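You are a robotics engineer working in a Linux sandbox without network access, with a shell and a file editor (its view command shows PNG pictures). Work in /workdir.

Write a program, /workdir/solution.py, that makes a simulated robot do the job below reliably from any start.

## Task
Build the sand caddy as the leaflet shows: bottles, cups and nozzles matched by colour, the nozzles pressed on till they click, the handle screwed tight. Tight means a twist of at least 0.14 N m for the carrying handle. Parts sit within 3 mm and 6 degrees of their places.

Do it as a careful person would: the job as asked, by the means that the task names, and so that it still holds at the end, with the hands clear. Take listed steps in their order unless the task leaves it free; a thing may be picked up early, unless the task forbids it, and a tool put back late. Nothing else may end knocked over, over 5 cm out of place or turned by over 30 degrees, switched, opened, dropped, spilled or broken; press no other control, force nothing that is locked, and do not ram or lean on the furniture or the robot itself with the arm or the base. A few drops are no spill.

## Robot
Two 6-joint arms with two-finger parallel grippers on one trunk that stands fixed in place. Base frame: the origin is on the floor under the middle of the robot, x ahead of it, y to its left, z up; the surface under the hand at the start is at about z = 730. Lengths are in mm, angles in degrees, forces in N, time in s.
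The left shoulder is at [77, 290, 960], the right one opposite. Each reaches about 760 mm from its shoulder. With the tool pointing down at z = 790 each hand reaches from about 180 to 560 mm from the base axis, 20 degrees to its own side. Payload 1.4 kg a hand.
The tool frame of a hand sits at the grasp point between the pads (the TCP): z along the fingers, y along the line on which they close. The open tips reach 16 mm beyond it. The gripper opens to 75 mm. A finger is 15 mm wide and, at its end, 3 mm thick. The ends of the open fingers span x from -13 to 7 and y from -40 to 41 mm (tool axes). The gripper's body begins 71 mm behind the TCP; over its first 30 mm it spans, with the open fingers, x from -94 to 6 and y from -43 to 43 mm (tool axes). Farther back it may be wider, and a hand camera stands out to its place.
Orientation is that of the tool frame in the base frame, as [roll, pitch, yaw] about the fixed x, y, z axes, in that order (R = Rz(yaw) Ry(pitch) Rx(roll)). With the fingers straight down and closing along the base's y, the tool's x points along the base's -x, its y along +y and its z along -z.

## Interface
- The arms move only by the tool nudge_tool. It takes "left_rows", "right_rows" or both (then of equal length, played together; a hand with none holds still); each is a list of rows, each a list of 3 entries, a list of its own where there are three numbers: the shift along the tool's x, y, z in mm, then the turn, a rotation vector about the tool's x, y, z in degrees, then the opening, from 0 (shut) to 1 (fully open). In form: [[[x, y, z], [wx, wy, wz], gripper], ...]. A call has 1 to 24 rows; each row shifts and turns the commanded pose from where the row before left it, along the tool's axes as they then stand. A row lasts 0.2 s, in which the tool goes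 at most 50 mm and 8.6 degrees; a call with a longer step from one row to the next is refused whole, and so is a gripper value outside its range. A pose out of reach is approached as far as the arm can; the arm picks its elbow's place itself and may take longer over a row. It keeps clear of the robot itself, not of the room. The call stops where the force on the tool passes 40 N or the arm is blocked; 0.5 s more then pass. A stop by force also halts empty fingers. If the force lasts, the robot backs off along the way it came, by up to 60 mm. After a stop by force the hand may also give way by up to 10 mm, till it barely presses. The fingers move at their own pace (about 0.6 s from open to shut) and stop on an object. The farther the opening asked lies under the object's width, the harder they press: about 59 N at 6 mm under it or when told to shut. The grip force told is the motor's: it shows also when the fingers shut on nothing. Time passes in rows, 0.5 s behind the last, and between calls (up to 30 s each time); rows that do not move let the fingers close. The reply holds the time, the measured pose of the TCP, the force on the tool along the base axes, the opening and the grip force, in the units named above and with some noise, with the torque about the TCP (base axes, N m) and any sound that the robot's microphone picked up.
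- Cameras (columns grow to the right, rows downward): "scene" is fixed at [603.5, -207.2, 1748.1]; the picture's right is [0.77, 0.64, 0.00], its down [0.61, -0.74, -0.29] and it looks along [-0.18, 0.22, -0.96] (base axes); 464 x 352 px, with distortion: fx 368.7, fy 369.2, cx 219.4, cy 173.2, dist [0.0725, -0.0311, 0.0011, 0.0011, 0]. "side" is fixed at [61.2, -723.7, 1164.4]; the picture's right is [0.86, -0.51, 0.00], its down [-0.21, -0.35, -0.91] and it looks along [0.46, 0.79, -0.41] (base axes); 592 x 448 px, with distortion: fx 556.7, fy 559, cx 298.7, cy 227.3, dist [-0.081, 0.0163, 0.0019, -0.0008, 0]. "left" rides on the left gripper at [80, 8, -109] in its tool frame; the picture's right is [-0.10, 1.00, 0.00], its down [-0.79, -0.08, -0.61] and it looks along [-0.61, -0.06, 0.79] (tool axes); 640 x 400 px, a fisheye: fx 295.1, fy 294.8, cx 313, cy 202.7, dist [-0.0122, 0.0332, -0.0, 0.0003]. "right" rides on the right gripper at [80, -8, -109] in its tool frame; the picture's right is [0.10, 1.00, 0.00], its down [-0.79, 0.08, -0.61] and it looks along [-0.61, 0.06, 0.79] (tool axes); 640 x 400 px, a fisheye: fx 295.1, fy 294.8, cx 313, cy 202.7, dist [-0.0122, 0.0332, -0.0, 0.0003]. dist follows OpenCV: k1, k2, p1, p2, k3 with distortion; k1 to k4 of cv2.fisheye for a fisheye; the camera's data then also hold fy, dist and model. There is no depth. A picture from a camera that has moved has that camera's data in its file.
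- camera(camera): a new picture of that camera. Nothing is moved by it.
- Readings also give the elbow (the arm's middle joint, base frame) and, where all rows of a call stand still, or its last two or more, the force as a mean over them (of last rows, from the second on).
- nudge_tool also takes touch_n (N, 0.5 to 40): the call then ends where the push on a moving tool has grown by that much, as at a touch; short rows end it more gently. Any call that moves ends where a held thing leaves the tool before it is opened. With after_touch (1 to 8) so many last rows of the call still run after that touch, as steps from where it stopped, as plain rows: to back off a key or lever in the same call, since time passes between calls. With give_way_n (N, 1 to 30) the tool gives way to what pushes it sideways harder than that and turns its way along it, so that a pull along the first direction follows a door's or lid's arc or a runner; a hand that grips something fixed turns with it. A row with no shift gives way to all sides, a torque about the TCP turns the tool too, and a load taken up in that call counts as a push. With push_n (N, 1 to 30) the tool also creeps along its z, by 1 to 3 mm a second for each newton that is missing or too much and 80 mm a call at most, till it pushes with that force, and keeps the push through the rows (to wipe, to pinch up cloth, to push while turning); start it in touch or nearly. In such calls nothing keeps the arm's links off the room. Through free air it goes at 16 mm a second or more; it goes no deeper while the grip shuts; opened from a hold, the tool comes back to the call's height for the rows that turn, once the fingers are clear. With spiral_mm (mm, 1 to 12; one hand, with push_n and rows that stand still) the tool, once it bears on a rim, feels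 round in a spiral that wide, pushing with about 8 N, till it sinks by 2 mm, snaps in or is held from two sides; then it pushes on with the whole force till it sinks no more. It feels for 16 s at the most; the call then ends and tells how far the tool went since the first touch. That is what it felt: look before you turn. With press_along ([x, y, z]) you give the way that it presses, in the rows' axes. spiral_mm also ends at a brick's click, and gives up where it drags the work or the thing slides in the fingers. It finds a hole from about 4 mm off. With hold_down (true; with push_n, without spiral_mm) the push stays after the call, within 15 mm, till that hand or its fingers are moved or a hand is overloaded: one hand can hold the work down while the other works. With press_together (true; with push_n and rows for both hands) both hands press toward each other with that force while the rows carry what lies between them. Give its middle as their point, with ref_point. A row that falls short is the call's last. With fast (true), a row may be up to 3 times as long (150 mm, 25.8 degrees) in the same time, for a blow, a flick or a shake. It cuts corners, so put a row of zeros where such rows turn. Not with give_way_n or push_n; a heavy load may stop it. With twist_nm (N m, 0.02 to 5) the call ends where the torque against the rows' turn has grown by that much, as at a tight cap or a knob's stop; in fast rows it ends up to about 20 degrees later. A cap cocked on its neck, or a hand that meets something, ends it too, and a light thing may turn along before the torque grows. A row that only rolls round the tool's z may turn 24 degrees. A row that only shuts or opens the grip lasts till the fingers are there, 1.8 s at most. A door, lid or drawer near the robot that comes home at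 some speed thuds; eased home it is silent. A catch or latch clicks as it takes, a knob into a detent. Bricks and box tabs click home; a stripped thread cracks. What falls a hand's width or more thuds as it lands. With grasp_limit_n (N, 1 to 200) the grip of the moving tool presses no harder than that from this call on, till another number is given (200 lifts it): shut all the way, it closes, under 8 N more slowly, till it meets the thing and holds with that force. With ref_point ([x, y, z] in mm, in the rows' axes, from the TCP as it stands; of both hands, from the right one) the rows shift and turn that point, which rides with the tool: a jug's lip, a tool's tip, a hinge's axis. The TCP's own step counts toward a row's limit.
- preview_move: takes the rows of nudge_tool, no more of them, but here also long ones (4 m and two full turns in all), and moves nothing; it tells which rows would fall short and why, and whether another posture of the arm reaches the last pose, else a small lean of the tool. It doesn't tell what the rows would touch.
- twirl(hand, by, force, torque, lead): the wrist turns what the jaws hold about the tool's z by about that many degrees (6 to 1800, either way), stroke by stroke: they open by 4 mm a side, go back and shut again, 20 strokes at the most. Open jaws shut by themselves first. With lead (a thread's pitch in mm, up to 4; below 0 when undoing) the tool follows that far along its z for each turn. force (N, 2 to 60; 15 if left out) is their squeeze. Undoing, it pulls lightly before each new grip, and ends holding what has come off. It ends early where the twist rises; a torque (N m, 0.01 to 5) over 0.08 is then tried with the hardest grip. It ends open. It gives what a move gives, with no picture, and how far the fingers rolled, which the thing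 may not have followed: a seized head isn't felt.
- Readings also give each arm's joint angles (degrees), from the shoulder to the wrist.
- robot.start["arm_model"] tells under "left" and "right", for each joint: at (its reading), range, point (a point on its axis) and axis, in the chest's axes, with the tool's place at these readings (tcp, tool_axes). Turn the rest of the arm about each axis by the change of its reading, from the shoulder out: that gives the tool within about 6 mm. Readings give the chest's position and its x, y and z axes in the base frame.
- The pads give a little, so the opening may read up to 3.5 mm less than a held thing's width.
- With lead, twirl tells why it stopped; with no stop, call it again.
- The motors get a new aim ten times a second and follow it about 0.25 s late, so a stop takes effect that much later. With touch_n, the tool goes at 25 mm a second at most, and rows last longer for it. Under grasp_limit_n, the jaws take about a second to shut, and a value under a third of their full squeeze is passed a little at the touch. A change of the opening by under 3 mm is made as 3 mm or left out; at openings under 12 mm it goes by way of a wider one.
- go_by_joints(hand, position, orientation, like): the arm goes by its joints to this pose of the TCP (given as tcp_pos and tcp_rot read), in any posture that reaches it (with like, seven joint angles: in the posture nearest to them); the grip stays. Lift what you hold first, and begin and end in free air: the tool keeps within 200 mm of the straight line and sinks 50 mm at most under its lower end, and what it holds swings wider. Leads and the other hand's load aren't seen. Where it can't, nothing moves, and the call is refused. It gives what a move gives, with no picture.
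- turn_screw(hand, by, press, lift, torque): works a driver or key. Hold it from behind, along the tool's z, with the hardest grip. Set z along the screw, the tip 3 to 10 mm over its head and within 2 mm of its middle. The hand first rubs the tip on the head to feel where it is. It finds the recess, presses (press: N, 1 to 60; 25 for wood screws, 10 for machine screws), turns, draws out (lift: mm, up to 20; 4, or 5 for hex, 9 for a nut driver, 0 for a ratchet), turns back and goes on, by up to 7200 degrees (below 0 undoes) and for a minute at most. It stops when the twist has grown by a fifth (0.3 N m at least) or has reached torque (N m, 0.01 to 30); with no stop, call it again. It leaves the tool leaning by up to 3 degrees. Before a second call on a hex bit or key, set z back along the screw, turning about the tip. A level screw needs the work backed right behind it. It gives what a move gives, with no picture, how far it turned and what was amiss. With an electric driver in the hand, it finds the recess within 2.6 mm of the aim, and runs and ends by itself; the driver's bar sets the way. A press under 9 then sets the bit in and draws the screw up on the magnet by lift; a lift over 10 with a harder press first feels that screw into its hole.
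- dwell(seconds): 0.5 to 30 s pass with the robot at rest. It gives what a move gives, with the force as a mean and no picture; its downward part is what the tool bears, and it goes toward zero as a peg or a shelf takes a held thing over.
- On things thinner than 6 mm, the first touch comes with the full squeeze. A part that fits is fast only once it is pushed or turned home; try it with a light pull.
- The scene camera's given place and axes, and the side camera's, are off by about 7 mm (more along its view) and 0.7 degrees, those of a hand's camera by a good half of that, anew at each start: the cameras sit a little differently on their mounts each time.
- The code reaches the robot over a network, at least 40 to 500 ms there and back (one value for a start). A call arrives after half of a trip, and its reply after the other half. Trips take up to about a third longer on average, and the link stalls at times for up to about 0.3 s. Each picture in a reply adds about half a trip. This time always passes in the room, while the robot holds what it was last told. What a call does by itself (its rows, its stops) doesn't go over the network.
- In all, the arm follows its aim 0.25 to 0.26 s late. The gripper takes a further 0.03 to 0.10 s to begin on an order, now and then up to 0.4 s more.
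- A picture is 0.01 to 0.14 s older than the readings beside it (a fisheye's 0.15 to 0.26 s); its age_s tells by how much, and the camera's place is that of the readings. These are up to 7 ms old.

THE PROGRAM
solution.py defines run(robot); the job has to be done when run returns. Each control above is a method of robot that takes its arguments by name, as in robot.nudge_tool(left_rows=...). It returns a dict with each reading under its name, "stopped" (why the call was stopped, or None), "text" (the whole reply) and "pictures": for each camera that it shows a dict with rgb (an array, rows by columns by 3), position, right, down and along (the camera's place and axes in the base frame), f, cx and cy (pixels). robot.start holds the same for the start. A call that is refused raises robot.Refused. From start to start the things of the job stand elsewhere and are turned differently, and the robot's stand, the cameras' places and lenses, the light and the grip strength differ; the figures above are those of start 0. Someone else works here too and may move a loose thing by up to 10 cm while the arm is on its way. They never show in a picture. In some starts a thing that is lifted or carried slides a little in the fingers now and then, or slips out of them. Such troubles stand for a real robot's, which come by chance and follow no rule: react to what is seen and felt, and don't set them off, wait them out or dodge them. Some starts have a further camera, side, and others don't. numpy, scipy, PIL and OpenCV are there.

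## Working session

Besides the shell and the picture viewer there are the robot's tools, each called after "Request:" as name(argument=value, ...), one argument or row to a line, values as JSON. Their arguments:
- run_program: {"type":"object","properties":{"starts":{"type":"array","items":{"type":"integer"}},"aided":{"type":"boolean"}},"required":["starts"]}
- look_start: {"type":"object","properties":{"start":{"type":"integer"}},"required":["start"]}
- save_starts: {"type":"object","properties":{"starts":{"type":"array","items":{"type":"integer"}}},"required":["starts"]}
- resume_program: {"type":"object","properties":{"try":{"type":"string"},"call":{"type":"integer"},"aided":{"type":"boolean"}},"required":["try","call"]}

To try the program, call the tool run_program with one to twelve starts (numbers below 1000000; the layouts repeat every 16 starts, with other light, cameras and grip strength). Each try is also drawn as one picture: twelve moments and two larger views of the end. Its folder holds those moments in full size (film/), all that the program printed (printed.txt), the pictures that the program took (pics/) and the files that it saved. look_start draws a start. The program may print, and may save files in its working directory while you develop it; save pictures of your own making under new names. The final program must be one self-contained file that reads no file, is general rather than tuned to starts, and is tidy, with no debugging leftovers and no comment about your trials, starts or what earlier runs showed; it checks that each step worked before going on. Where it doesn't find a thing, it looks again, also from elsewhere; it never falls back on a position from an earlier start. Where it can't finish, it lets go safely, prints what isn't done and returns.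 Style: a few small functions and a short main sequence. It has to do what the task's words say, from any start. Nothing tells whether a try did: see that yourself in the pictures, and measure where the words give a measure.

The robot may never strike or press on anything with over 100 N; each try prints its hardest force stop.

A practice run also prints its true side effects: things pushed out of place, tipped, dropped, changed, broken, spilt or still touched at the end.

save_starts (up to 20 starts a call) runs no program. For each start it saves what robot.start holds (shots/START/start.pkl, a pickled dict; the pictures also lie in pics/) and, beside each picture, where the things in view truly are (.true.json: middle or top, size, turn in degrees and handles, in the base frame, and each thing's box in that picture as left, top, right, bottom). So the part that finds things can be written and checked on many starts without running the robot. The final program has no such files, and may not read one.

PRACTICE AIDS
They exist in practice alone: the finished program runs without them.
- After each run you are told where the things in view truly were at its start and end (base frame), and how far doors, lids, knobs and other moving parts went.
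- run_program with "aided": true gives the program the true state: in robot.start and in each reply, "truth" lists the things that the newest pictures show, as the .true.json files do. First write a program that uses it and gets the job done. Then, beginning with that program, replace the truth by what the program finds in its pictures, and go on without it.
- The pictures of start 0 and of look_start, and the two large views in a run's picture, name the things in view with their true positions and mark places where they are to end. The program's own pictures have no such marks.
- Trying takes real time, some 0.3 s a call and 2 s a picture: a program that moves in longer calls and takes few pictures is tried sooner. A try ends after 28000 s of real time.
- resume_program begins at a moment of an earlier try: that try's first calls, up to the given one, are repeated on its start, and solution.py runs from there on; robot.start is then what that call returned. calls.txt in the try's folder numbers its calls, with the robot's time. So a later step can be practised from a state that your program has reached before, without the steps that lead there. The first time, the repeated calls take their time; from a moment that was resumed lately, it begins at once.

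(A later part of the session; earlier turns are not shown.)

View /workdir/pics/m.png

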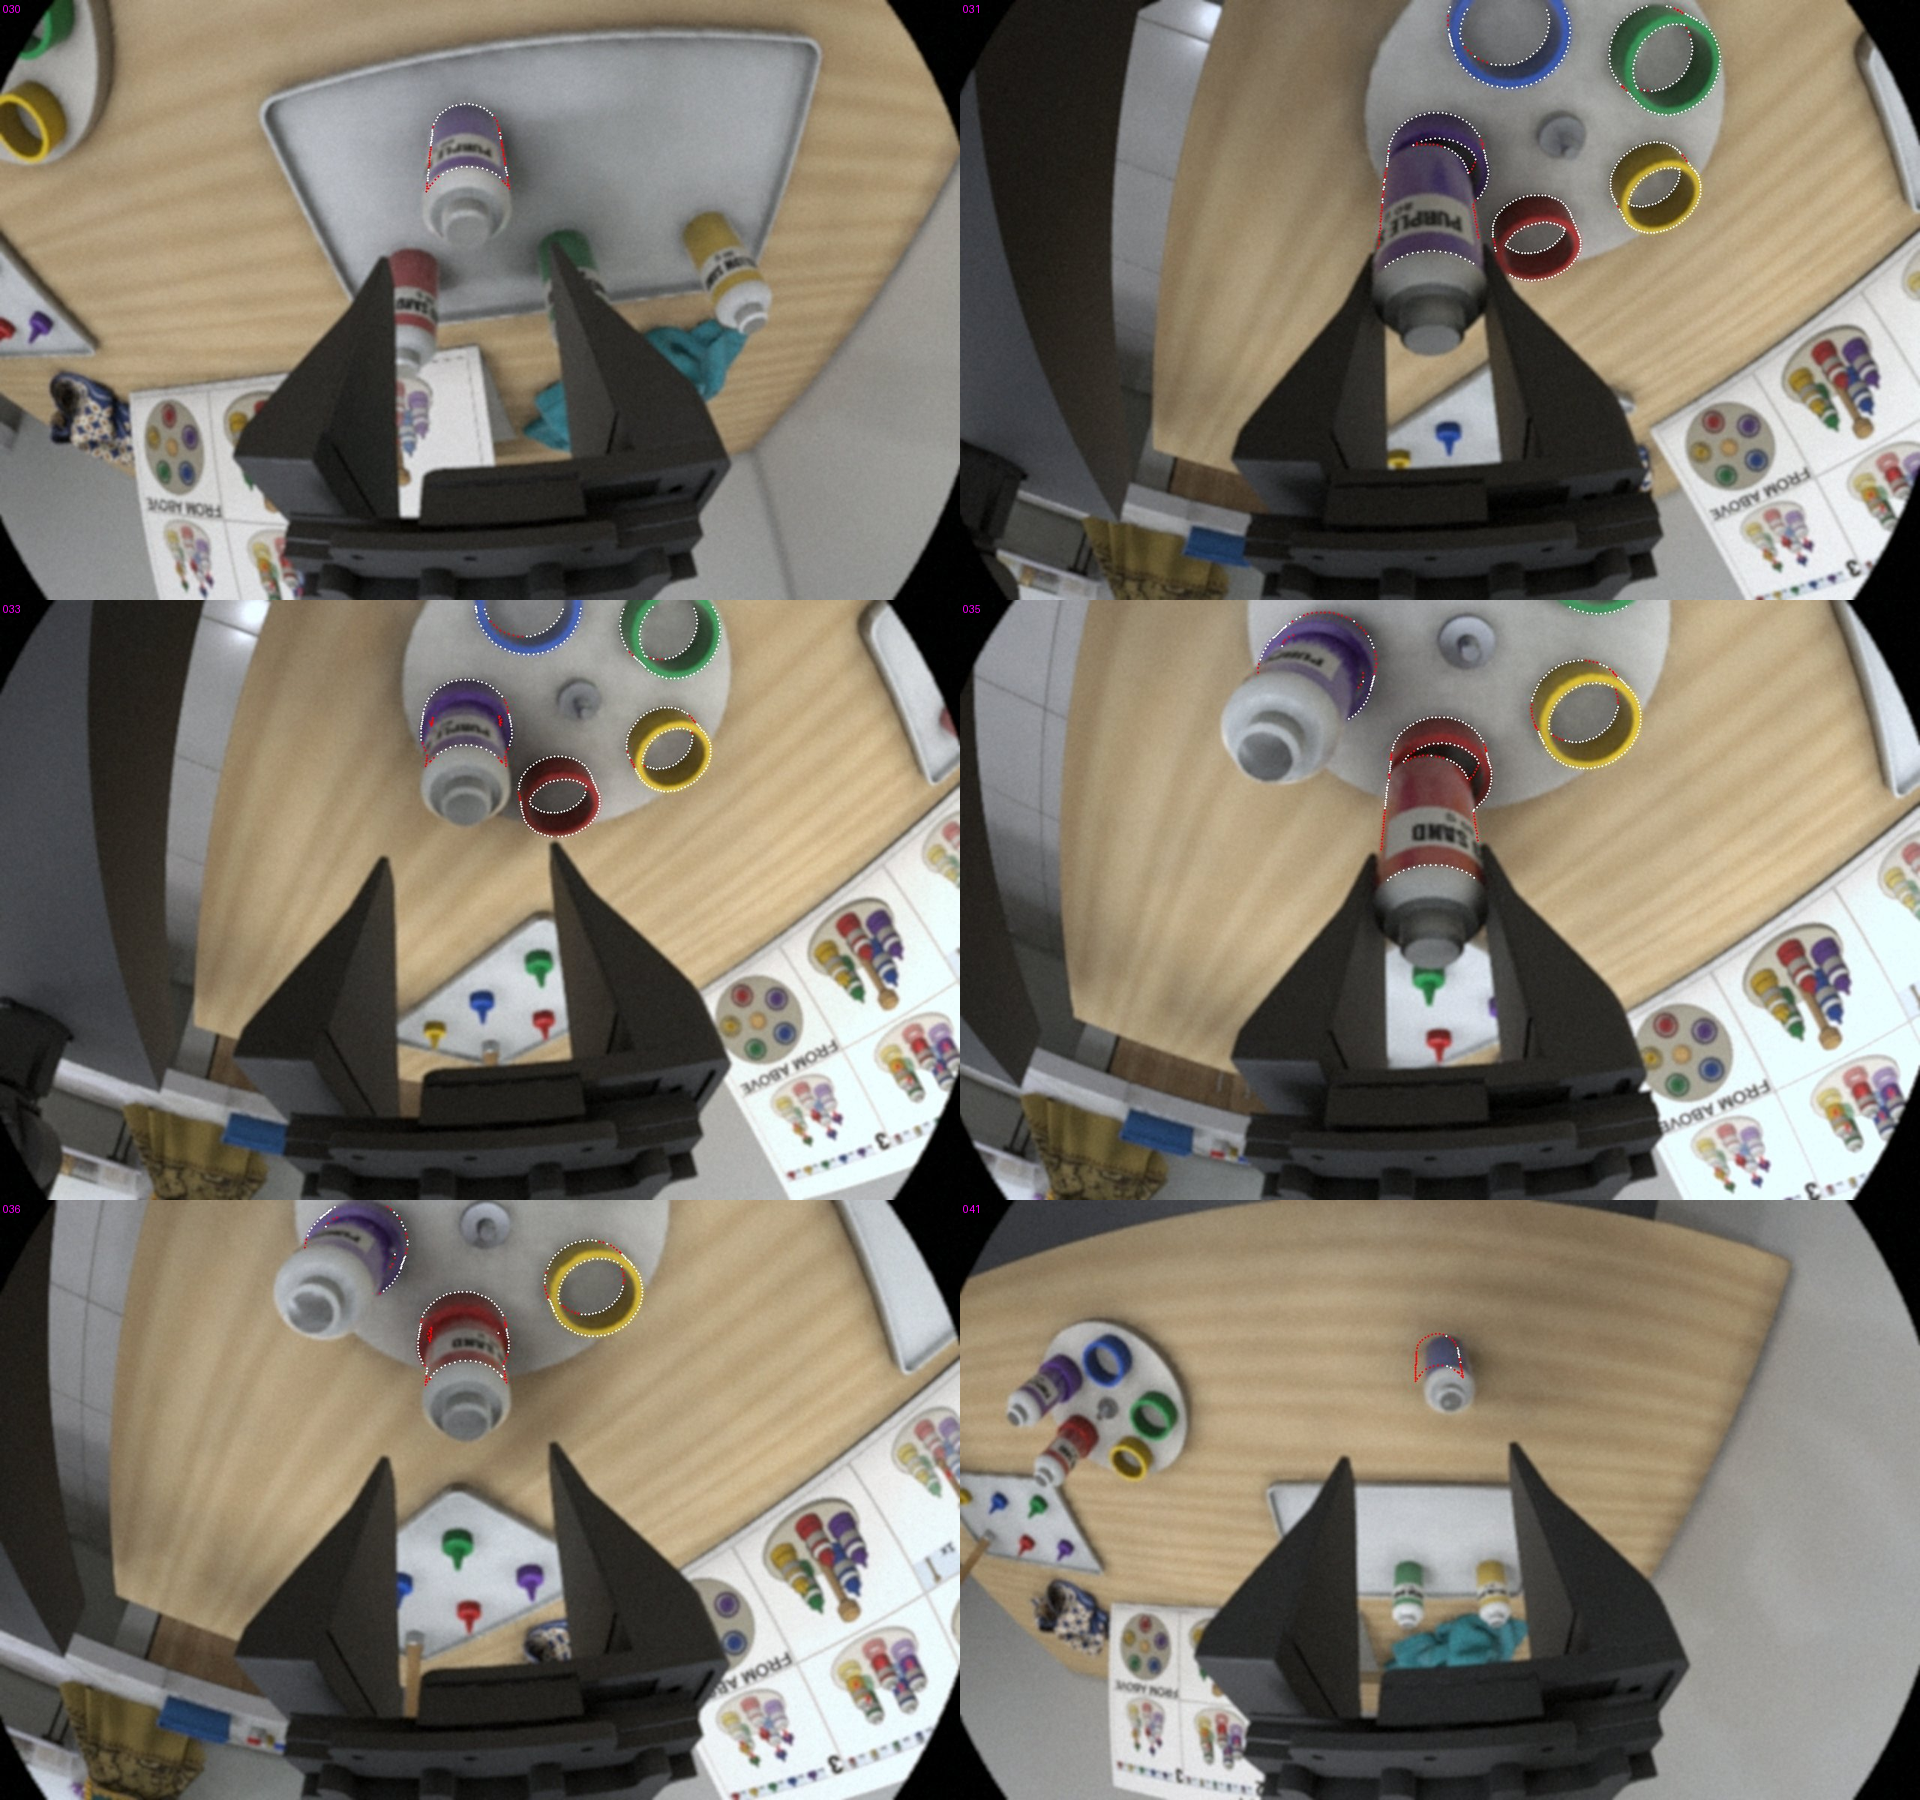

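```bash
cd /workdir && ls && cat src/a_geometry.py src/b_vision.py
```

```text
__pycache__
build.py
cal0.pkl
cal1.pkl
cal_004_start12.pkl
cal_004_start8.pkl
core.py
dev.py
devlib.py
dump.py
edit.py
exp1.py
exp2.py
exp3.py
finger.pkl
geo.py
kin.py
mont.py
offline.py
pics
runs
shots
solution.py
src
start0
t1.py
t10.py
t11.py
t12.py
t13.py
t14.py
t15.py
t2.py
t3.py
t4.py
t5.py
t6.py
t7.py
t8.py
t9.py
vis0.py
vis1.py
"""Build the sand caddy: bottles into their cups, nozzles onto the bottles, the handle onto the stud.

Every part is a turned shape whose outline is fitted to the hand cameras' pictures. The same fits
calibrate the arms, whose true poses differ from their readings. Lengths are in mm, angles in degrees.
"""
import cv2
import numpy as np
from numpy.linalg import inv, norm
from scipy.ndimage import gaussian_filter1d
from scipy.spatial.transform import Rotation

COLOURS = ["red", "yellow", "green", "blue", "purple"]  # the cups, anticlockwise
TABLE = 730.0
TRAY_FLOOR = TABLE + 4
CUP_RING, CUP_FLOOR, CUP_RIM = 56.0, 14.0, 31.4
STUD_TOP, COLLAR_TOP = 34.0, 21.0
BOTTLE_TOP, HANDLE_TOP = 77.0, 157.0
UP = np.array([0.0, 0.0, 1.0])


class Failure(Exception):
    """A step that could not be done."""


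# ---------------------------------------------------------------- rigid motions

def pose(turn=(0, 0, 0), at=(0, 0, 0)):
    """A 4x4 pose from a rotation (vector or matrix) and a place."""
    turn = np.asarray(turn, float)
    result = np.eye(4)
    result[:3, :3] = turn if turn.ndim == 2 else cv2.Rodrigues(np.radians(turn))[0]
    result[:3, 3] = at
    return result


def step(change):
    """The pose of a shift and a rotation vector, given as six numbers."""
    return pose(change[3:], change[:3])


def change(motion):
    """The six numbers of a pose: the reverse of step."""
    return np.r_[motion[:3, 3], Rotation.from_matrix(motion[:3, :3]).as_rotvec(degrees=True)]


def apply(motion, points):
    return np.asarray(points, float) @ motion[:3, :3].T + motion[:3, 3]


def shifted(start, by):
    return pose(at=by) @ start


def between(start, goal, part):
    return start @ step(change(inv(start) @ goal) * part)


def lean_of(upright):
    """How far a pose's z axis is from the vertical."""
    return np.degrees(np.arccos(np.clip(upright[2, 2], -1, 1)))


def pointing(heading, tilt, at=(0, 0, 0)):
    """A tool pose whose fingers point down, tilted forward along the heading."""
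    return pose((0, 0, heading), at) @ pose((0, 180 - tilt, 0))


def heading_of(tool):
    return np.degrees(np.arctan2(-tool[0, 1], tool[1, 1]))


def block(low, high, spacing=16):
    """A grid of points that fills a box."""
    axes = [np.linspace(a, b, int((b - a) / spacing) + 2) for a, b in zip(low, high)]
    return np.stack(np.meshgrid(*axes), -1).reshape(-1, 3)


# ---------------------------------------------------------------- the parts

class Lathe:
    """A turned surface, from profile points (radius, height, paint of the face that starts there)."""

    def __init__(self, *profile):
        self.points = np.array([point[:2] for point in profile], float)
        self.paints = np.array([point[2] for point in profile[:-1]], "U8")
        self.start, self.run = self.points[:-1], np.diff(self.points, axis=0)
        self.run[self.run[:, 1] == 0, 1] = 0.01
        self.middle = UP * (self.points[:, 1].min() + self.points[:, 1].max()) / 2
        self.reach = norm(self.points - self.middle[1:], axis=1).max()

    def hit(self, eye, rays):
        """For each ray, the distance (in ray lengths) to the surface and the paint there."""
        slope = np.where(np.abs(rays[:, 2:]) < 1e-6, 1e-6, rays[:, 2:])
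        near, span = (self.start[:, 1] - eye[2]) / slope, self.run[:, 1] / slope
        p, q = eye[:2] + near[..., None] * rays[:, None, :2], span[..., None] * rays[:, None, :2]
        a = (q * q).sum(2) - self.run[:, 0] ** 2
        b = (p * q).sum(2) - self.start[:, 0] * self.run[:, 0]
        c = (p * p).sum(2) - self.start[:, 0] ** 2
        with np.errstate(all="ignore"):
            root = np.sqrt(b * b - a * c)
            along = np.stack([(root - b) / a, (-root - b) / a])
            depth = near + along * span
            depth = np.where((along >= 0) & (along <= 1) & (depth > 0), depth, np.inf).min(0)
        return depth.min(1), self.paints[depth.argmin(1)]

    def lines(self, eye, spacing):
        """Points and tangents on every line that may show as an edge from the eye."""
        points, tangents = [], []
        facing = np.arctan2(eye[1], eye[0])
        for radius, height in self.points[self.points[:, 0] > 0]:
            angle = facing + np.linspace(0, 2 * np.pi, int(2 * np.pi * radius / spacing) + 4, endpoint=False)
            points.append(np.c_[radius * np.cos(angle), radius * np.sin(angle), np.full(len(angle), height)])
            tangents.append(np.c_[-np.sin(angle), np.cos(angle), 0 * angle])
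        for (radius, height), (widen, rise) in zip(self.start, self.run):
            count = int(abs(rise) / spacing)
            cosine = (radius + widen / rise * (eye[2] - height)) / (norm(eye[:2]) + 1e-9)
            if count and abs(cosine) < 1:
                for angle in facing + np.arccos(cosine) * np.array([-1, 1]):
                    out = np.array([np.cos(angle), np.sin(angle), 0])
                    line = widen * out + rise * UP
                    points.append(radius * out + height * UP + np.outer((np.arange(count) + 0.5) / count, line))
                    tangents.append(np.tile(line / norm(line), (count, 1)))
        return np.vstack(points), np.vstack(tangents)


class Thing:
    """A part of the caddy. Its place is relative to its carrier: a hand, another part or (None) the room."""

    def __init__(self, kind, colour, radius, height, surfaces):
        self.kind, self.colour, self.radius, self.height = kind, colour, radius, height
        self.name = kind if colour not in COLOURS else f"{colour} {kind}"
        self.paint = f"{colour} sand" if kind == "bottle" else colour
        self.surfaces = surfaces
        self.carrier, self.place = None, None

    @property
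    def pose(self):
        return self.place if self.carrier is None else self.carrier.pose @ self.place

    def put(self, where, carrier=None):
        self.carrier, self.place = carrier, where if carrier is None else inv(carrier.pose) @ where


def cup_place(colour):
    """The middle of a cup's floor on the foot."""
    angle = np.radians(72 * COLOURS.index(colour))
    return pose(at=(CUP_RING * np.cos(angle), CUP_RING * np.sin(angle), CUP_FLOOR))


def make_foot():
    rim = CUP_RIM - CUP_FLOOR
    cups = [(Lathe((21.05, 0, c), (21.05, rim, c), (17.75, rim, c), (17.75, 0, c)), cup_place(c)) for c in COLOURS]
    disc = Lathe((85, 0, "plain"), (85, CUP_FLOOR, "plain"), (11, CUP_FLOOR, "plain"), (11, COLLAR_TOP, "plain"),
                 (4, COLLAR_TOP, "plain"), (4, STUD_TOP, "plain"), (0, STUD_TOP, ""))
    return Thing("foot", None, 85, STUD_TOP, cups + [(disc, pose())])


def make_bottle(c):
    shape = Lathe((0, 0, c), (15.2, 0, c), (16.2, 1, c), (16.2, 59.3, "plain"), (17, 62, "plain"), (15, 65, "plain"),
                  (10, 67, "plain"), (10, 76, "plain"), (8, BOTTLE_TOP, "plain"), (0, BOTTLE_TOP, ""))
    return Thing("bottle", c, 17, BOTTLE_TOP, [(shape, pose())])


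def make_nozzle(c):
    shape = Lathe((0, 0, c), (12.15, 0, c), (12.15, 10.8, c), (10.4, 12.5, c), (5.5, 12.5, c), (2.15, 29.5, c), (0, 29.5, ""))
    return Thing("nozzle", c, 12.5, 31, [(shape, pose())])


def make_handle():
    shape = Lathe((0, 0, "plain"), (11, 0, "plain"), (11, 14, "plain"), (10.5, 14, "wood"), (7.4, 29, "wood"), (7.4, 121, "wood"),
                  (11, 129, "wood"), (17, 133, "wood"), (17, 152, "wood"), (12, HANDLE_TOP, "wood"), (0, HANDLE_TOP, ""))
    return Thing("handle", "wood", 17, HANDLE_TOP, [(shape, pose())])


# ---------------------------------------------------------------- pictures

# paint: its direction in the plane of log(red / green) and log(blue / green), the tolerance, the least strength
PAINTS = {"red": (0, 22, 0.3), "yellow": (-82, 11, 0.5), "green": (-152, 18, 0.25), "blue": (120, 24, 0.22),
          "purple": (62, 24, 0.25), "wood": (-57, 18, 0.25), "red sand": (-3, 22, 0.2), "yellow sand": (-79, 12, 0.3),
          "green sand": (-138, 26, 0.16), "blue sand": (107, 24, 0.13), "purple sand": (58, 20, 0.15)}
# a finger's outline in tool axes (y counts from its pad): down the outer side, round the tip, up the pad's far edge
FINGER = np.array([[8.39, 22.18, -54.76], [8.0, 8.73, -21.36], [7.75, 6.21, -14.6], [7.26, 2.62, 7.92], [7.6, 1.26, 12.3],
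                   [4.9, 0, 15.02], [-5.29, 0, 15.23], [-17.5, 0, 1.72], [-32.47, 0, -22.28], [-49.64, 0, -47.31]])


def chroma(rgb):
    logs = np.log(np.maximum(rgb, 0) + 6)
    return logs[..., 0] - logs[..., 1], logs[..., 2] - logs[..., 1]


def likeness(rgb, paint):
    """How much colours look like a paint, from 0 to 1."""
    red, blue = chroma(rgb)
    hue, tolerance, strength = PAINTS[paint]
    off = (np.degrees(np.arctan2(blue, red)) - hue + 180) % 360 - 180
    return np.clip(2 - 1.2 * np.abs(off) / tolerance, 0, 1) * np.clip(2 * np.hypot(red, blue) / strength - 1, 0, 1)


def balanced(rgb):
    """The picture without its colour cast, judged by its grey things."""
    sample = cv2.GaussianBlur(rgb, (0, 0), 1.5)[::3, ::3].reshape(-1, 3)
    tints = np.stack(chroma(sample[(sample.max(1) > 30) & (sample.max(1) < 245)]), 1)
    cast = np.zeros(2)
    for window in (0.2, 0.14, 0.1, 0.07, 0.07):
        grey = tints[norm(tints - cast, axis=1) < window]
        cast = grey.mean(0) if len(grey) else cast
    return rgb / np.exp([cast[0], 0, cast[1]]).astype(np.float32)


class Picture:
    """A hand camera's picture. Points and rays are in the camera's frame."""

    def __init__(self, data):
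        self.rgb = balanced(np.asarray(data["rgb"], np.float32))
        self.focal, self.centre = np.array([data["f"], data["fy"]]), np.array([data["cx"], data["cy"]])
        self.lens = np.array(data["dist"], float)
        self.clear = np.zeros(self.rgb.shape[:2], np.uint8)
        cv2.circle(self.clear, tuple(int(c) for c in self.centre), int(1.12 * self.focal[0]), 1, -1)
        self.clear[:4] = self.clear[-4:] = self.clear[:, :4] = self.clear[:, -4:] = 0

    def pixels(self, points):
        out = np.maximum(norm(points[..., :2], axis=-1), 1e-9)
        angle = np.arctan2(out, points[..., 2])
        bent = angle * np.polyval([*self.lens[::-1], 1], angle * angle)
        return points[..., :2] * (bent / out)[..., None] * self.focal + self.centre

    def ray(self, pixel):
        flat = (np.asarray(pixel) - self.centre) / self.focal
        angles = np.linspace(0, 1.5, 300)
        angle = np.interp(norm(flat), angles * np.polyval([*self.lens[::-1], 1], angles ** 2), angles)
        return np.r_[flat / (norm(flat) + 1e-9) * np.sin(angle), np.cos(angle)]

    def sample(self, pixels, image=None):
        """The picture's (or another layer's) values at a grid of pixels."""
        pixels = pixels.astype(np.float32)
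        return cv2.remap(self.rgb if image is None else image, pixels[..., 0], pixels[..., 1], cv2.INTER_LINEAR)

    def shows(self, pixels):
        return self.sample(pixels[None], self.clear)[0] > 0 if len(pixels) else np.zeros(0, bool)

    def hide_gripper(self, tool, opening):
        body = [[8, y, -60] for y in (-70, -35, 0, 35, 70)] + [[30, y, -110] for y in (70, 0, -70)]
        finger = np.vstack([[8, 32, -64], FINGER, [-85, 0, -62], [8, 0, -75]]) + [0, opening / 2, 0]
        for corners in (np.array(body), finger, finger * [1, -1, 1]):
            shape = self.pixels(apply(tool, corners)).round().astype(np.int32)
            cv2.fillPoly(self.clear, [shape], 0)
            cv2.polylines(self.clear, [shape], True, 0, 5)

    def blobs(self, paint):
        """The middles and areas of the patches of a paint, largest first."""
        mask = (likeness(cv2.GaussianBlur(self.rgb, (0, 0), 1), paint) > 0.7).astype(np.uint8) & self.clear
        _, _, stats, middles = cv2.connectedComponentsWithStats(mask)
        found = sorted(zip(middles[1:], stats[1:, cv2.CC_STAT_AREA]), key=lambda blob: -blob[1])
        return [blob for blob in found if blob[1] >= 15]

    def edges(self, pixels, normals, paints, reach):
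        """How far along each normal the edge of its paint lies, and how clear that edge is (0 to 1)."""
        offsets = np.arange(-round(reach) - 4, round(reach) + 4.01, 0.5)
        line = pixels[:, None] + offsets[:, None] * normals[:, None]
        across = normals[:, None, ::-1] * [1, -1]
        colours = sum(self.sample(line + side * across) for side in (-1, 0, 1)) / 3
        vivid = colours - 0.6 * colours.mean(2, keepdims=True)
        slope = 2 * norm(gaussian_filter1d(vivid, 1.6, axis=1, order=1, mode="nearest"), axis=2)
        smooth = gaussian_filter1d(colours, 1.5, axis=1, mode="nearest")
        inner, outer = smooth[:, 4:-12], smooth[:, 13:-3]
        as_strong = np.clip(2 * np.hypot(*chroma(outer)) / (np.hypot(*chroma(inner)) + 1e-6) - 0.6, 0, 1)
        fitting = np.zeros(as_strong.shape)
        for paint in set(paints):
            at = paints == paint
            if paint == "finger":
                fitting[at] = np.clip((105 - inner[at].max(2)) / 25, 0, 1) * (outer[at].sum(2) > 1.2 * inner[at].sum(2))
            elif paint == "wood":
                fitting[at] = likeness(inner[at], paint)
            else:
                fitting[at] = likeness(inner[at], paint) * (1 - 0.9 * likeness(outer[at], paint) * as_strong[at])
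        before, here, after, offsets = slope[:, 7:-9], slope[:, 8:-8], slope[:, 9:-7], offsets[8:-8]
        score = np.sqrt(here) * fitting * (here >= before) * (here > after) * (1 - 0.4 * (offsets / reach) ** 2)
        best = np.arange(len(score)), score.argmax(1)
        finer = 0.25 * (before - after)[best] / np.minimum((before - 2 * here + after)[best], -1e-6)
        found = (score[best] > 0) & (fitting[best] > 0.4) & (here[best] > 2.5)
        return np.where(found, offsets[best[1]] + finer, 0), found * np.clip(here[best] / 8, 0, 1)


def cast(scene, rays):
    """What rays from the camera meet in a scene {thing: pose}: its number in the scene, the paint and the depth."""
    who, paints, depths = np.full(len(rays), -1), np.full(len(rays), "", "U8"), np.full(len(rays), np.inf)
    for number, (thing, where) in enumerate(scene.items()):
        for lathe, offset in thing.surfaces:
            near = np.flatnonzero(norm(np.cross(rays, apply(where @ offset, lathe.middle)), axis=1)
                                  < lathe.reach * norm(rays, axis=1))
            if len(near):
                back = inv(where @ offset)
                depth, paint = lathe.hit(back[:3, 3], rays[near] @ back[:3, :3].T)
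                first = depth < depths[near]
                who[near[first]], paints[near[first]], depths[near[first]] = number, paint[first], depth[first]
    return who, paints, depths


def outline(picture, scene, thing):
    """The visible borders of a thing's paints: points (in its frame), their pixels' outward normals, the paints."""
    where, number = scene[thing], list(scene).index(thing)
    points, tangents = [], []
    for lathe, offset in thing.surfaces:
        if set(lathe.paints) != {"plain"}:
            on, along = lathe.lines(inv(where @ offset)[:3, 3], np.clip(norm(where[:3, 3]) / 110, 1.2, 4))
            points.append(apply(offset, on))
            tangents.append(along @ (where @ offset)[:3, :3].T)
    points, tangents = np.vstack(points), np.vstack(tangents)
    seen = apply(where, points)
    side = np.cross(seen, tangents)
    side /= norm(side, axis=1, keepdims=True) + 1e-9
    (who_a, paint_a, depth_a), (who_b, paint_b, depth_b) = cast(scene, seen - 0.03 * side), cast(scene, seen + 0.03 * side)
    own_a = (who_a == number) & (paint_a != "plain") & (np.abs(depth_a - 1) < 0.03)
    own_b = (who_b == number) & (paint_b != "plain") & (np.abs(depth_b - 1) < 0.03)
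    pixels = picture.pixels(seen)
    normals = (picture.pixels(seen + 0.1 * tangents) - pixels)[:, ::-1] * [1, -1]
    normals /= norm(normals, axis=1, keepdims=True) + 1e-12
    outward = ((picture.pixels(seen + 0.1 * side) - pixels) * normals).sum(1) * np.where(own_a, 1, -1)
    keep = (paint_a != paint_b) & (own_a | own_b) & picture.shows(pixels)
    paints = np.where(own_a, paint_a, paint_b) if thing.paint is None else np.full(len(points), thing.paint)
    return points[keep], (normals * np.sign(outward)[:, None])[keep], paints[keep]


def fit(picture, borders, locate, mean, covariance, reaches):
    """Find the unknowns that lay borders on the picture's edges.

    borders(x) lists groups of (points, normals, paints); locate(x) gives each group's pose in the camera's frame.
    Returns the unknowns, their covariance and, for each group, how many points show and how many lie on an edge.
    """
    x, prior = mean.copy(), inv(covariance)
    for reach in reaches:
        groups = borders(x)
        normals, paints = np.vstack([group[1] for group in groups]), np.concatenate([group[2] for group in groups])
        if not len(paints):
            return mean, covariance, [(0, 0)] * len(groups)

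        def pixels(at):
            return picture.pixels(np.vstack([apply(where, group[0]) for where, group in zip(locate(at), groups)]))

        here = pixels(x)
        offsets, clarity = picture.edges(here, normals, paints, reach)
        slopes = np.array([((pixels(x + 0.01 * unit) - here) * normals).sum(1) / 0.01 for unit in np.eye(len(x))]).T
        move = np.zeros(len(x))
        for scale in reach * np.array([1, 0.5, 0.3, 0.3]):
            weights = clarity / (1 + ((slopes @ move - offsets) / scale) ** 2) ** 2 / (1.5 * scale) ** 2
            information = slopes.T @ (slopes * weights[:, None]) + prior
            move = np.linalg.solve(information, slopes.T @ (weights * offsets) + prior @ (mean - x))
        x = x + move
    on_edge = (clarity > 0) & (np.abs(slopes @ move - offsets) < 1.1)
    parts = np.split(on_edge, np.cumsum([len(group[0]) for group in groups])[:-1])
    return x, inv(information), [(len(part), int(part.sum())) for part in parts]


def find_mount(picture, mount, opening):
    """The camera's true pose in the tool's frame, from the fingers' outline in its picture."""
    ends = FINGER + [0, opening / 2, 0]
    points = np.linspace(ends[:-1], ends[1:], 15)[1::2].reshape(-1, 3)
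    tangents = np.tile(np.diff(ends, axis=0), (7, 1))
    points, tangents = np.vstack([points, points * [1, -1, 1]]), np.vstack([tangents, tangents * [-1, 1, -1]])

    def locate(x):
        return [inv(mount @ step(x))]

    def borders(x):
        seen, further = (picture.pixels(apply(locate(x)[0], points + part * tangents)) for part in (0, 0.01))
        normals = (further - seen)[:, ::-1] * [-1, 1]
        return [(points, normals / norm(normals, axis=1, keepdims=True), np.full(len(points), "finger"))]

    spread = np.diag(np.square([2, 2, 5, 0.3, 0.3, 0.3]))
    x, _, [(shown, matched)] = fit(picture, borders, locate, np.zeros(6), spread, (22, 16, 12, 8, 5, 3, 2, 2))
    return mount @ step(x), matched / shown
```

```bash
cd /workdir && cat src/c_arm.py
```

```text
# ---------------------------------------------------------------- the arms

JOINTS = [0, 1, 3, 4, 5, 6]
FRICTION = np.array([0.27, 0.8, 0.65, 0.5, 0.45, 0.38])  # how far a moving joint trails its command
STIFFNESS = np.radians([80, 80, 80, 11, 11, 11])  # N m for a degree of trailing
PLAY = np.array([0.15, 0, 0, 0, 0.08, 0.08])  # how far a link trails its motor
# an arm's unknown errors: its base's pose, its joints' zeros, its sag, its hand's pose, and the hand's passing error
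BASE, ZEROS, SAG, HAND, PASSING = slice(0, 6), slice(6, 12), slice(12, 15), slice(15, 21), slice(21, 27)
ERROR_SPREAD = np.array([15, 15, 4, 0.6, 0.8, 3, 0.1, 0.8, 0.8, 3, 2, 1.5, 0.3, 0.2, 0.3,
                         0.7, 0.5, 0.7, 0.2, 0.25, 0.2, 0.4, 0.5, 0.4, 0.1, 0.1, 0.1])
ELBOW_BEND = 38  # the least bend at which the elbow still steers well
STAND_FRONT, STAND_TOP = 168, 876  # the hand has to stay before or above the robot's stand
# the hand's rails, motor, camera and camera boom
HAND_BULK = np.vstack([block((-94, -75, -95), (8, 75, -62)), block((-90, -45, -240), (0, 45, -95), 25),
                       block((62, -26, -128), (98, 26, -92)), block((0, -10, -130), (62, 10, -110))])


class Arm:
    """One arm: its kinematics, its calibration against the pictures, and its moves."""

    def __init__(self, robot, side, things):
        self.robot, self.side, self.things = robot, side, things
        start, model = robot.start, robot.start["arm_model"][side]
        chest = pose(Rotation.from_matrix(np.transpose(start["chest axes"])).as_matrix(), start["chest position"])
        self.zero, self.limits = np.array(model["at"])[JOINTS], np.array(model["range"])[JOINTS]
        self.points = apply(chest, model["point"])[JOINTS]
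        self.axes = np.array(model["axis"])[JOINTS] @ chest[:3, :3].T
        self.axes /= norm(self.axes, axis=1, keepdims=True)
        self.home = chest @ pose(Rotation.from_matrix(np.transpose(model["tool_axes"])).as_matrix(), model["tcp"])
        self.base = self.points[0]
        self.errors, self.doubt = np.zeros(len(ERROR_SPREAD)), np.diag(ERROR_SPREAD ** 2)
        self.motors = self.links = self.zero
        self.read(start)
        self.command, self.grip = self.motors, 1.0
        camera = start["pictures"][side]
        axes = Rotation.from_matrix(np.transpose([camera["right"], camera["down"], camera["along"]])).as_matrix()
        self.mount = inv(self.chain(self.motors)[0]) @ pose(axes, camera["position"])

    def chain(self, angles):
        """The tool's pose at these joint angles, with each joint's axis and point."""
        link, axes, points = np.eye(4), [], []
        for axis, point, angle in zip(self.axes, self.points, angles - self.zero):
            axes.append(link[:3, :3] @ axis)
            points.append(apply(link, point))
            turn = pose(axis * angle)
            turn[:3, 3] = point - turn[:3, :3] @ point
            link = link @ turn
        return link @ self.home, np.array(axes), np.array(points)

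    def jacobian(self, angles):
        """The tool's shift (mm) and turn for a radian of each joint."""
        tool, axes, points = self.chain(angles)
        return np.vstack([np.cross(axes, tool[:3, 3] - points).T, axes.T])

    def true(self, links, errors=None):
        """Where the hand truly is when its links are at these angles."""
        errors = self.errors if errors is None else errors
        upper, fore, wrist = np.radians(np.cumsum(links[1:4]))
        sag = np.r_[0, errors[SAG] * [np.sin(upper), np.sin(fore), np.sin(wrist)], 0, 0]
        stand = pose(errors[BASE][3:], self.base + errors[BASE][:3]) @ pose(at=-self.base)
        return stand @ self.chain(links + errors[ZEROS] + sag)[0] @ step(errors[HAND] + errors[PASSING])

    @property
    def pose(self):
        return self.true(self.links)

    def solve(self, goal, near=None, model=None):
        """The joint angles that put the hand at a pose, or None."""
        angles, weights = self.links if near is None else near, np.array([1, 1, 1, 200, 200, 200])
        for _ in range(30):
            tool = (model or self.true)(angles)
            miss = np.r_[goal[:3, 3] - tool[:3, 3], np.radians(change(goal @ inv(tool))[3:])] * weights
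            if np.abs(miss).max() < 0.02:
                return angles
            slopes = self.jacobian(angles) * weights[:, None]
            turn = np.degrees(np.linalg.solve(slopes.T @ slopes + 20 * np.eye(6), slopes.T @ miss))
            angles = np.clip(angles + turn * min(1, 25 / np.abs(turn).max()), *(self.limits + [2, -2]).T)
        return None

    def reaches(self, goal):
        bulk, angles = apply(goal, HAND_BULK), self.solve(goal)
        over_stand = (bulk[:, 0] < STAND_FRONT) & (bulk[:, 2] < STAND_TOP)
        return angles is not None and angles[2] > ELBOW_BEND and not over_stand.any()

    def may_go(self, goal):
        """Ask the robot whether it would go to a pose."""
        row = change(inv(self.chain(self.command)[0]) @ self.chain(self.solve(goal))[0])
        rows = {f"{self.side}_rows": [[row[:3].tolist(), row[3:].tolist(), self.grip]]}
        return "fall short" not in self.robot.preview_move(**rows)["text"]

    def read(self, reply):
        side = self.side
        tool = pose(Rotation.from_euler("xyz", reply[f"{side}_tcp_rot"], degrees=True).as_matrix(), reply[f"{side}_tcp_pos"])
        rounded = np.array(reply[f"{side}_joint angles"])[JOINTS]
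        exact = self.solve(tool, rounded, lambda angles: self.chain(angles)[0])
        self.motors = rounded if exact is None else exact
        self.links = np.clip(self.links, self.motors - PLAY, self.motors + PLAY)
        self.opening, self.squeeze = reply[f"{side}_opening"], reply[f"{side}_grasp_force"]
        self.force, self.torque = np.array(reply[f"{side}_wrist_force"]), np.array(reply[f"{side}_torque"])
        self.reply = reply

    def send(self, commands, rest=2, **options):
        """Play joint commands, one a row, and then rest for some rows."""
        tools, rows = [self.chain(angles)[0] for angles in [self.command, *commands]], []
        for here, there in zip(tools, tools[1:]):
            whole = change(inv(here) @ there)
            count = int(max(norm(whole[:3]) / 48, norm(whole[3:]) / 8.4)) + 1
            for index in range(count):
                row = change(inv(between(here, there, index / count)) @ between(here, there, (index + 1) / count))
                rows.append([row[:3].tolist(), row[3:].tolist(), self.grip])
        rows += [[[0, 0, 0], [0, 0, 0], self.grip]] * rest
        for first in range(0, len(rows), 24):
            self.read(self.robot.nudge_tool(**{f"{self.side}_rows": rows[first:first + 24]}, **options))
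            if self.reply["stopped"] or "out of reach" in self.reply["text"]:
                stopped = self.reply
                self.anchor()
                self.reply = stopped
                return False
        self.command = commands[-1] if commands else self.command
        return True

    def anchor(self):
        """Command the pose that the arm is in: that takes all push out of it, and makes its command known."""
        tool, self.command = self.chain(self.motors)[0], self.motors
        angles = Rotation.from_matrix(tool[:3, :3]).as_euler("xyz", degrees=True)
        self.read(self.robot.go_by_joints(hand=self.side, position=tool[:3, 3].tolist(), orientation=angles.tolist()))

    def follow(self, path, rest=2, **options):
        """Take the hand through true poses, one a row, each joint led by as much as its friction holds it back."""
        links, commands = self.links, []
        lead = np.clip(self.command - links, -1.5 * FRICTION - PLAY, 1.5 * FRICTION + PLAY)
        for goal in path:
            ahead = self.solve(goal, links)
            if ahead is None:
                raise Failure(f"the {self.side} hand can't reach {goal[:3, 3].round()}")
            lead = lead + (np.sign(ahead - links) * (FRICTION + PLAY) - lead) * (1 - np.exp(-np.abs(ahead - links) / 0.7))
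            commands.append(ahead + lead)
            links = ahead
        return self.send(commands, rest, **options)

    def lead_for(self, force, point):
        """How far the command must lead the joints to press with a force at a point (in the tool's frame)."""
        here = apply(self.pose, point)
        slopes = np.array([apply(self.true(self.links + 0.1 * unit), point) - here for unit in np.eye(6)]) / np.radians(0.1)
        return slopes @ force / 1000 / STIFFNESS

    def glide(self, *goals, pace=30, rest=2, **options):
        """Move in straight lines through true poses, at so many mm a row."""
        path = [self.pose]
        for goal in goals:
            start, whole = path[-1], change(inv(path[-1]) @ goal)
            count = int(max(norm(whole[:3]) / pace, norm(whole[3:]) / 6.5)) + 1
            path += [between(start, goal, (index + 1) / count) for index in range(count)]
        return self.follow(path[1:], rest, **options)

    def settle(self, goal, point=(0, 0, 0), within=1.5):
        """Correct till a point (in the tool's frame) is that near to where the goal pose has it."""
        for _ in range(4):
            if norm(apply(self.pose, point) - apply(goal, point)) > within:
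                self.glide(goal, pace=12, rest=1)

    def set_opening(self, width, **options):
        self.grip = float(np.clip(width / 75, 0, 1))
        self.send([], rest=2, **options)

    def picture(self):
        picture = Picture(self.robot.camera(camera=self.side)["pictures"][self.side])
        picture.hide_gripper(inv(self.mount), self.opening)
        return picture

    def look(self, loose, reaches=None):
        sighting = Sighting(self, self.picture(), loose, reaches or NEAR)
        sighting.accept()
        return sighting

    def bearing(self, point):
        return np.degrees(np.arctan2(point[1] - self.base[1], point[0] - self.base[0]))

    def within_reach(self, goal):
        """The pose, drawn toward the arm's base (or raised clear of the stand) as far as it has to be."""
        inward = (self.base - goal[:3, 3]) * [1, 1, 0]
        for distance in range(0, 200, 8):
            for way in (inward / norm(inward), UP):
                if self.reaches(shifted(goal, way * distance)):
                    return shifted(goal, way * distance)
        raise Failure(f"the {self.side} hand can't get near {goal[:3, 3].round()}")

    def calibrate_mount(self):
        for attempt in range(3):
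            picture = Picture((self.robot.camera(camera=self.side) if attempt else self.robot.start)["pictures"][self.side])
            mount, match = find_mount(picture, self.mount, self.opening)
            if match > 0.6:
                self.mount = mount
                return
            self.glide(shifted(self.pose, (-15, 0, 15)))
        raise Failure(f"the {self.side} camera doesn't show its fingers")
```

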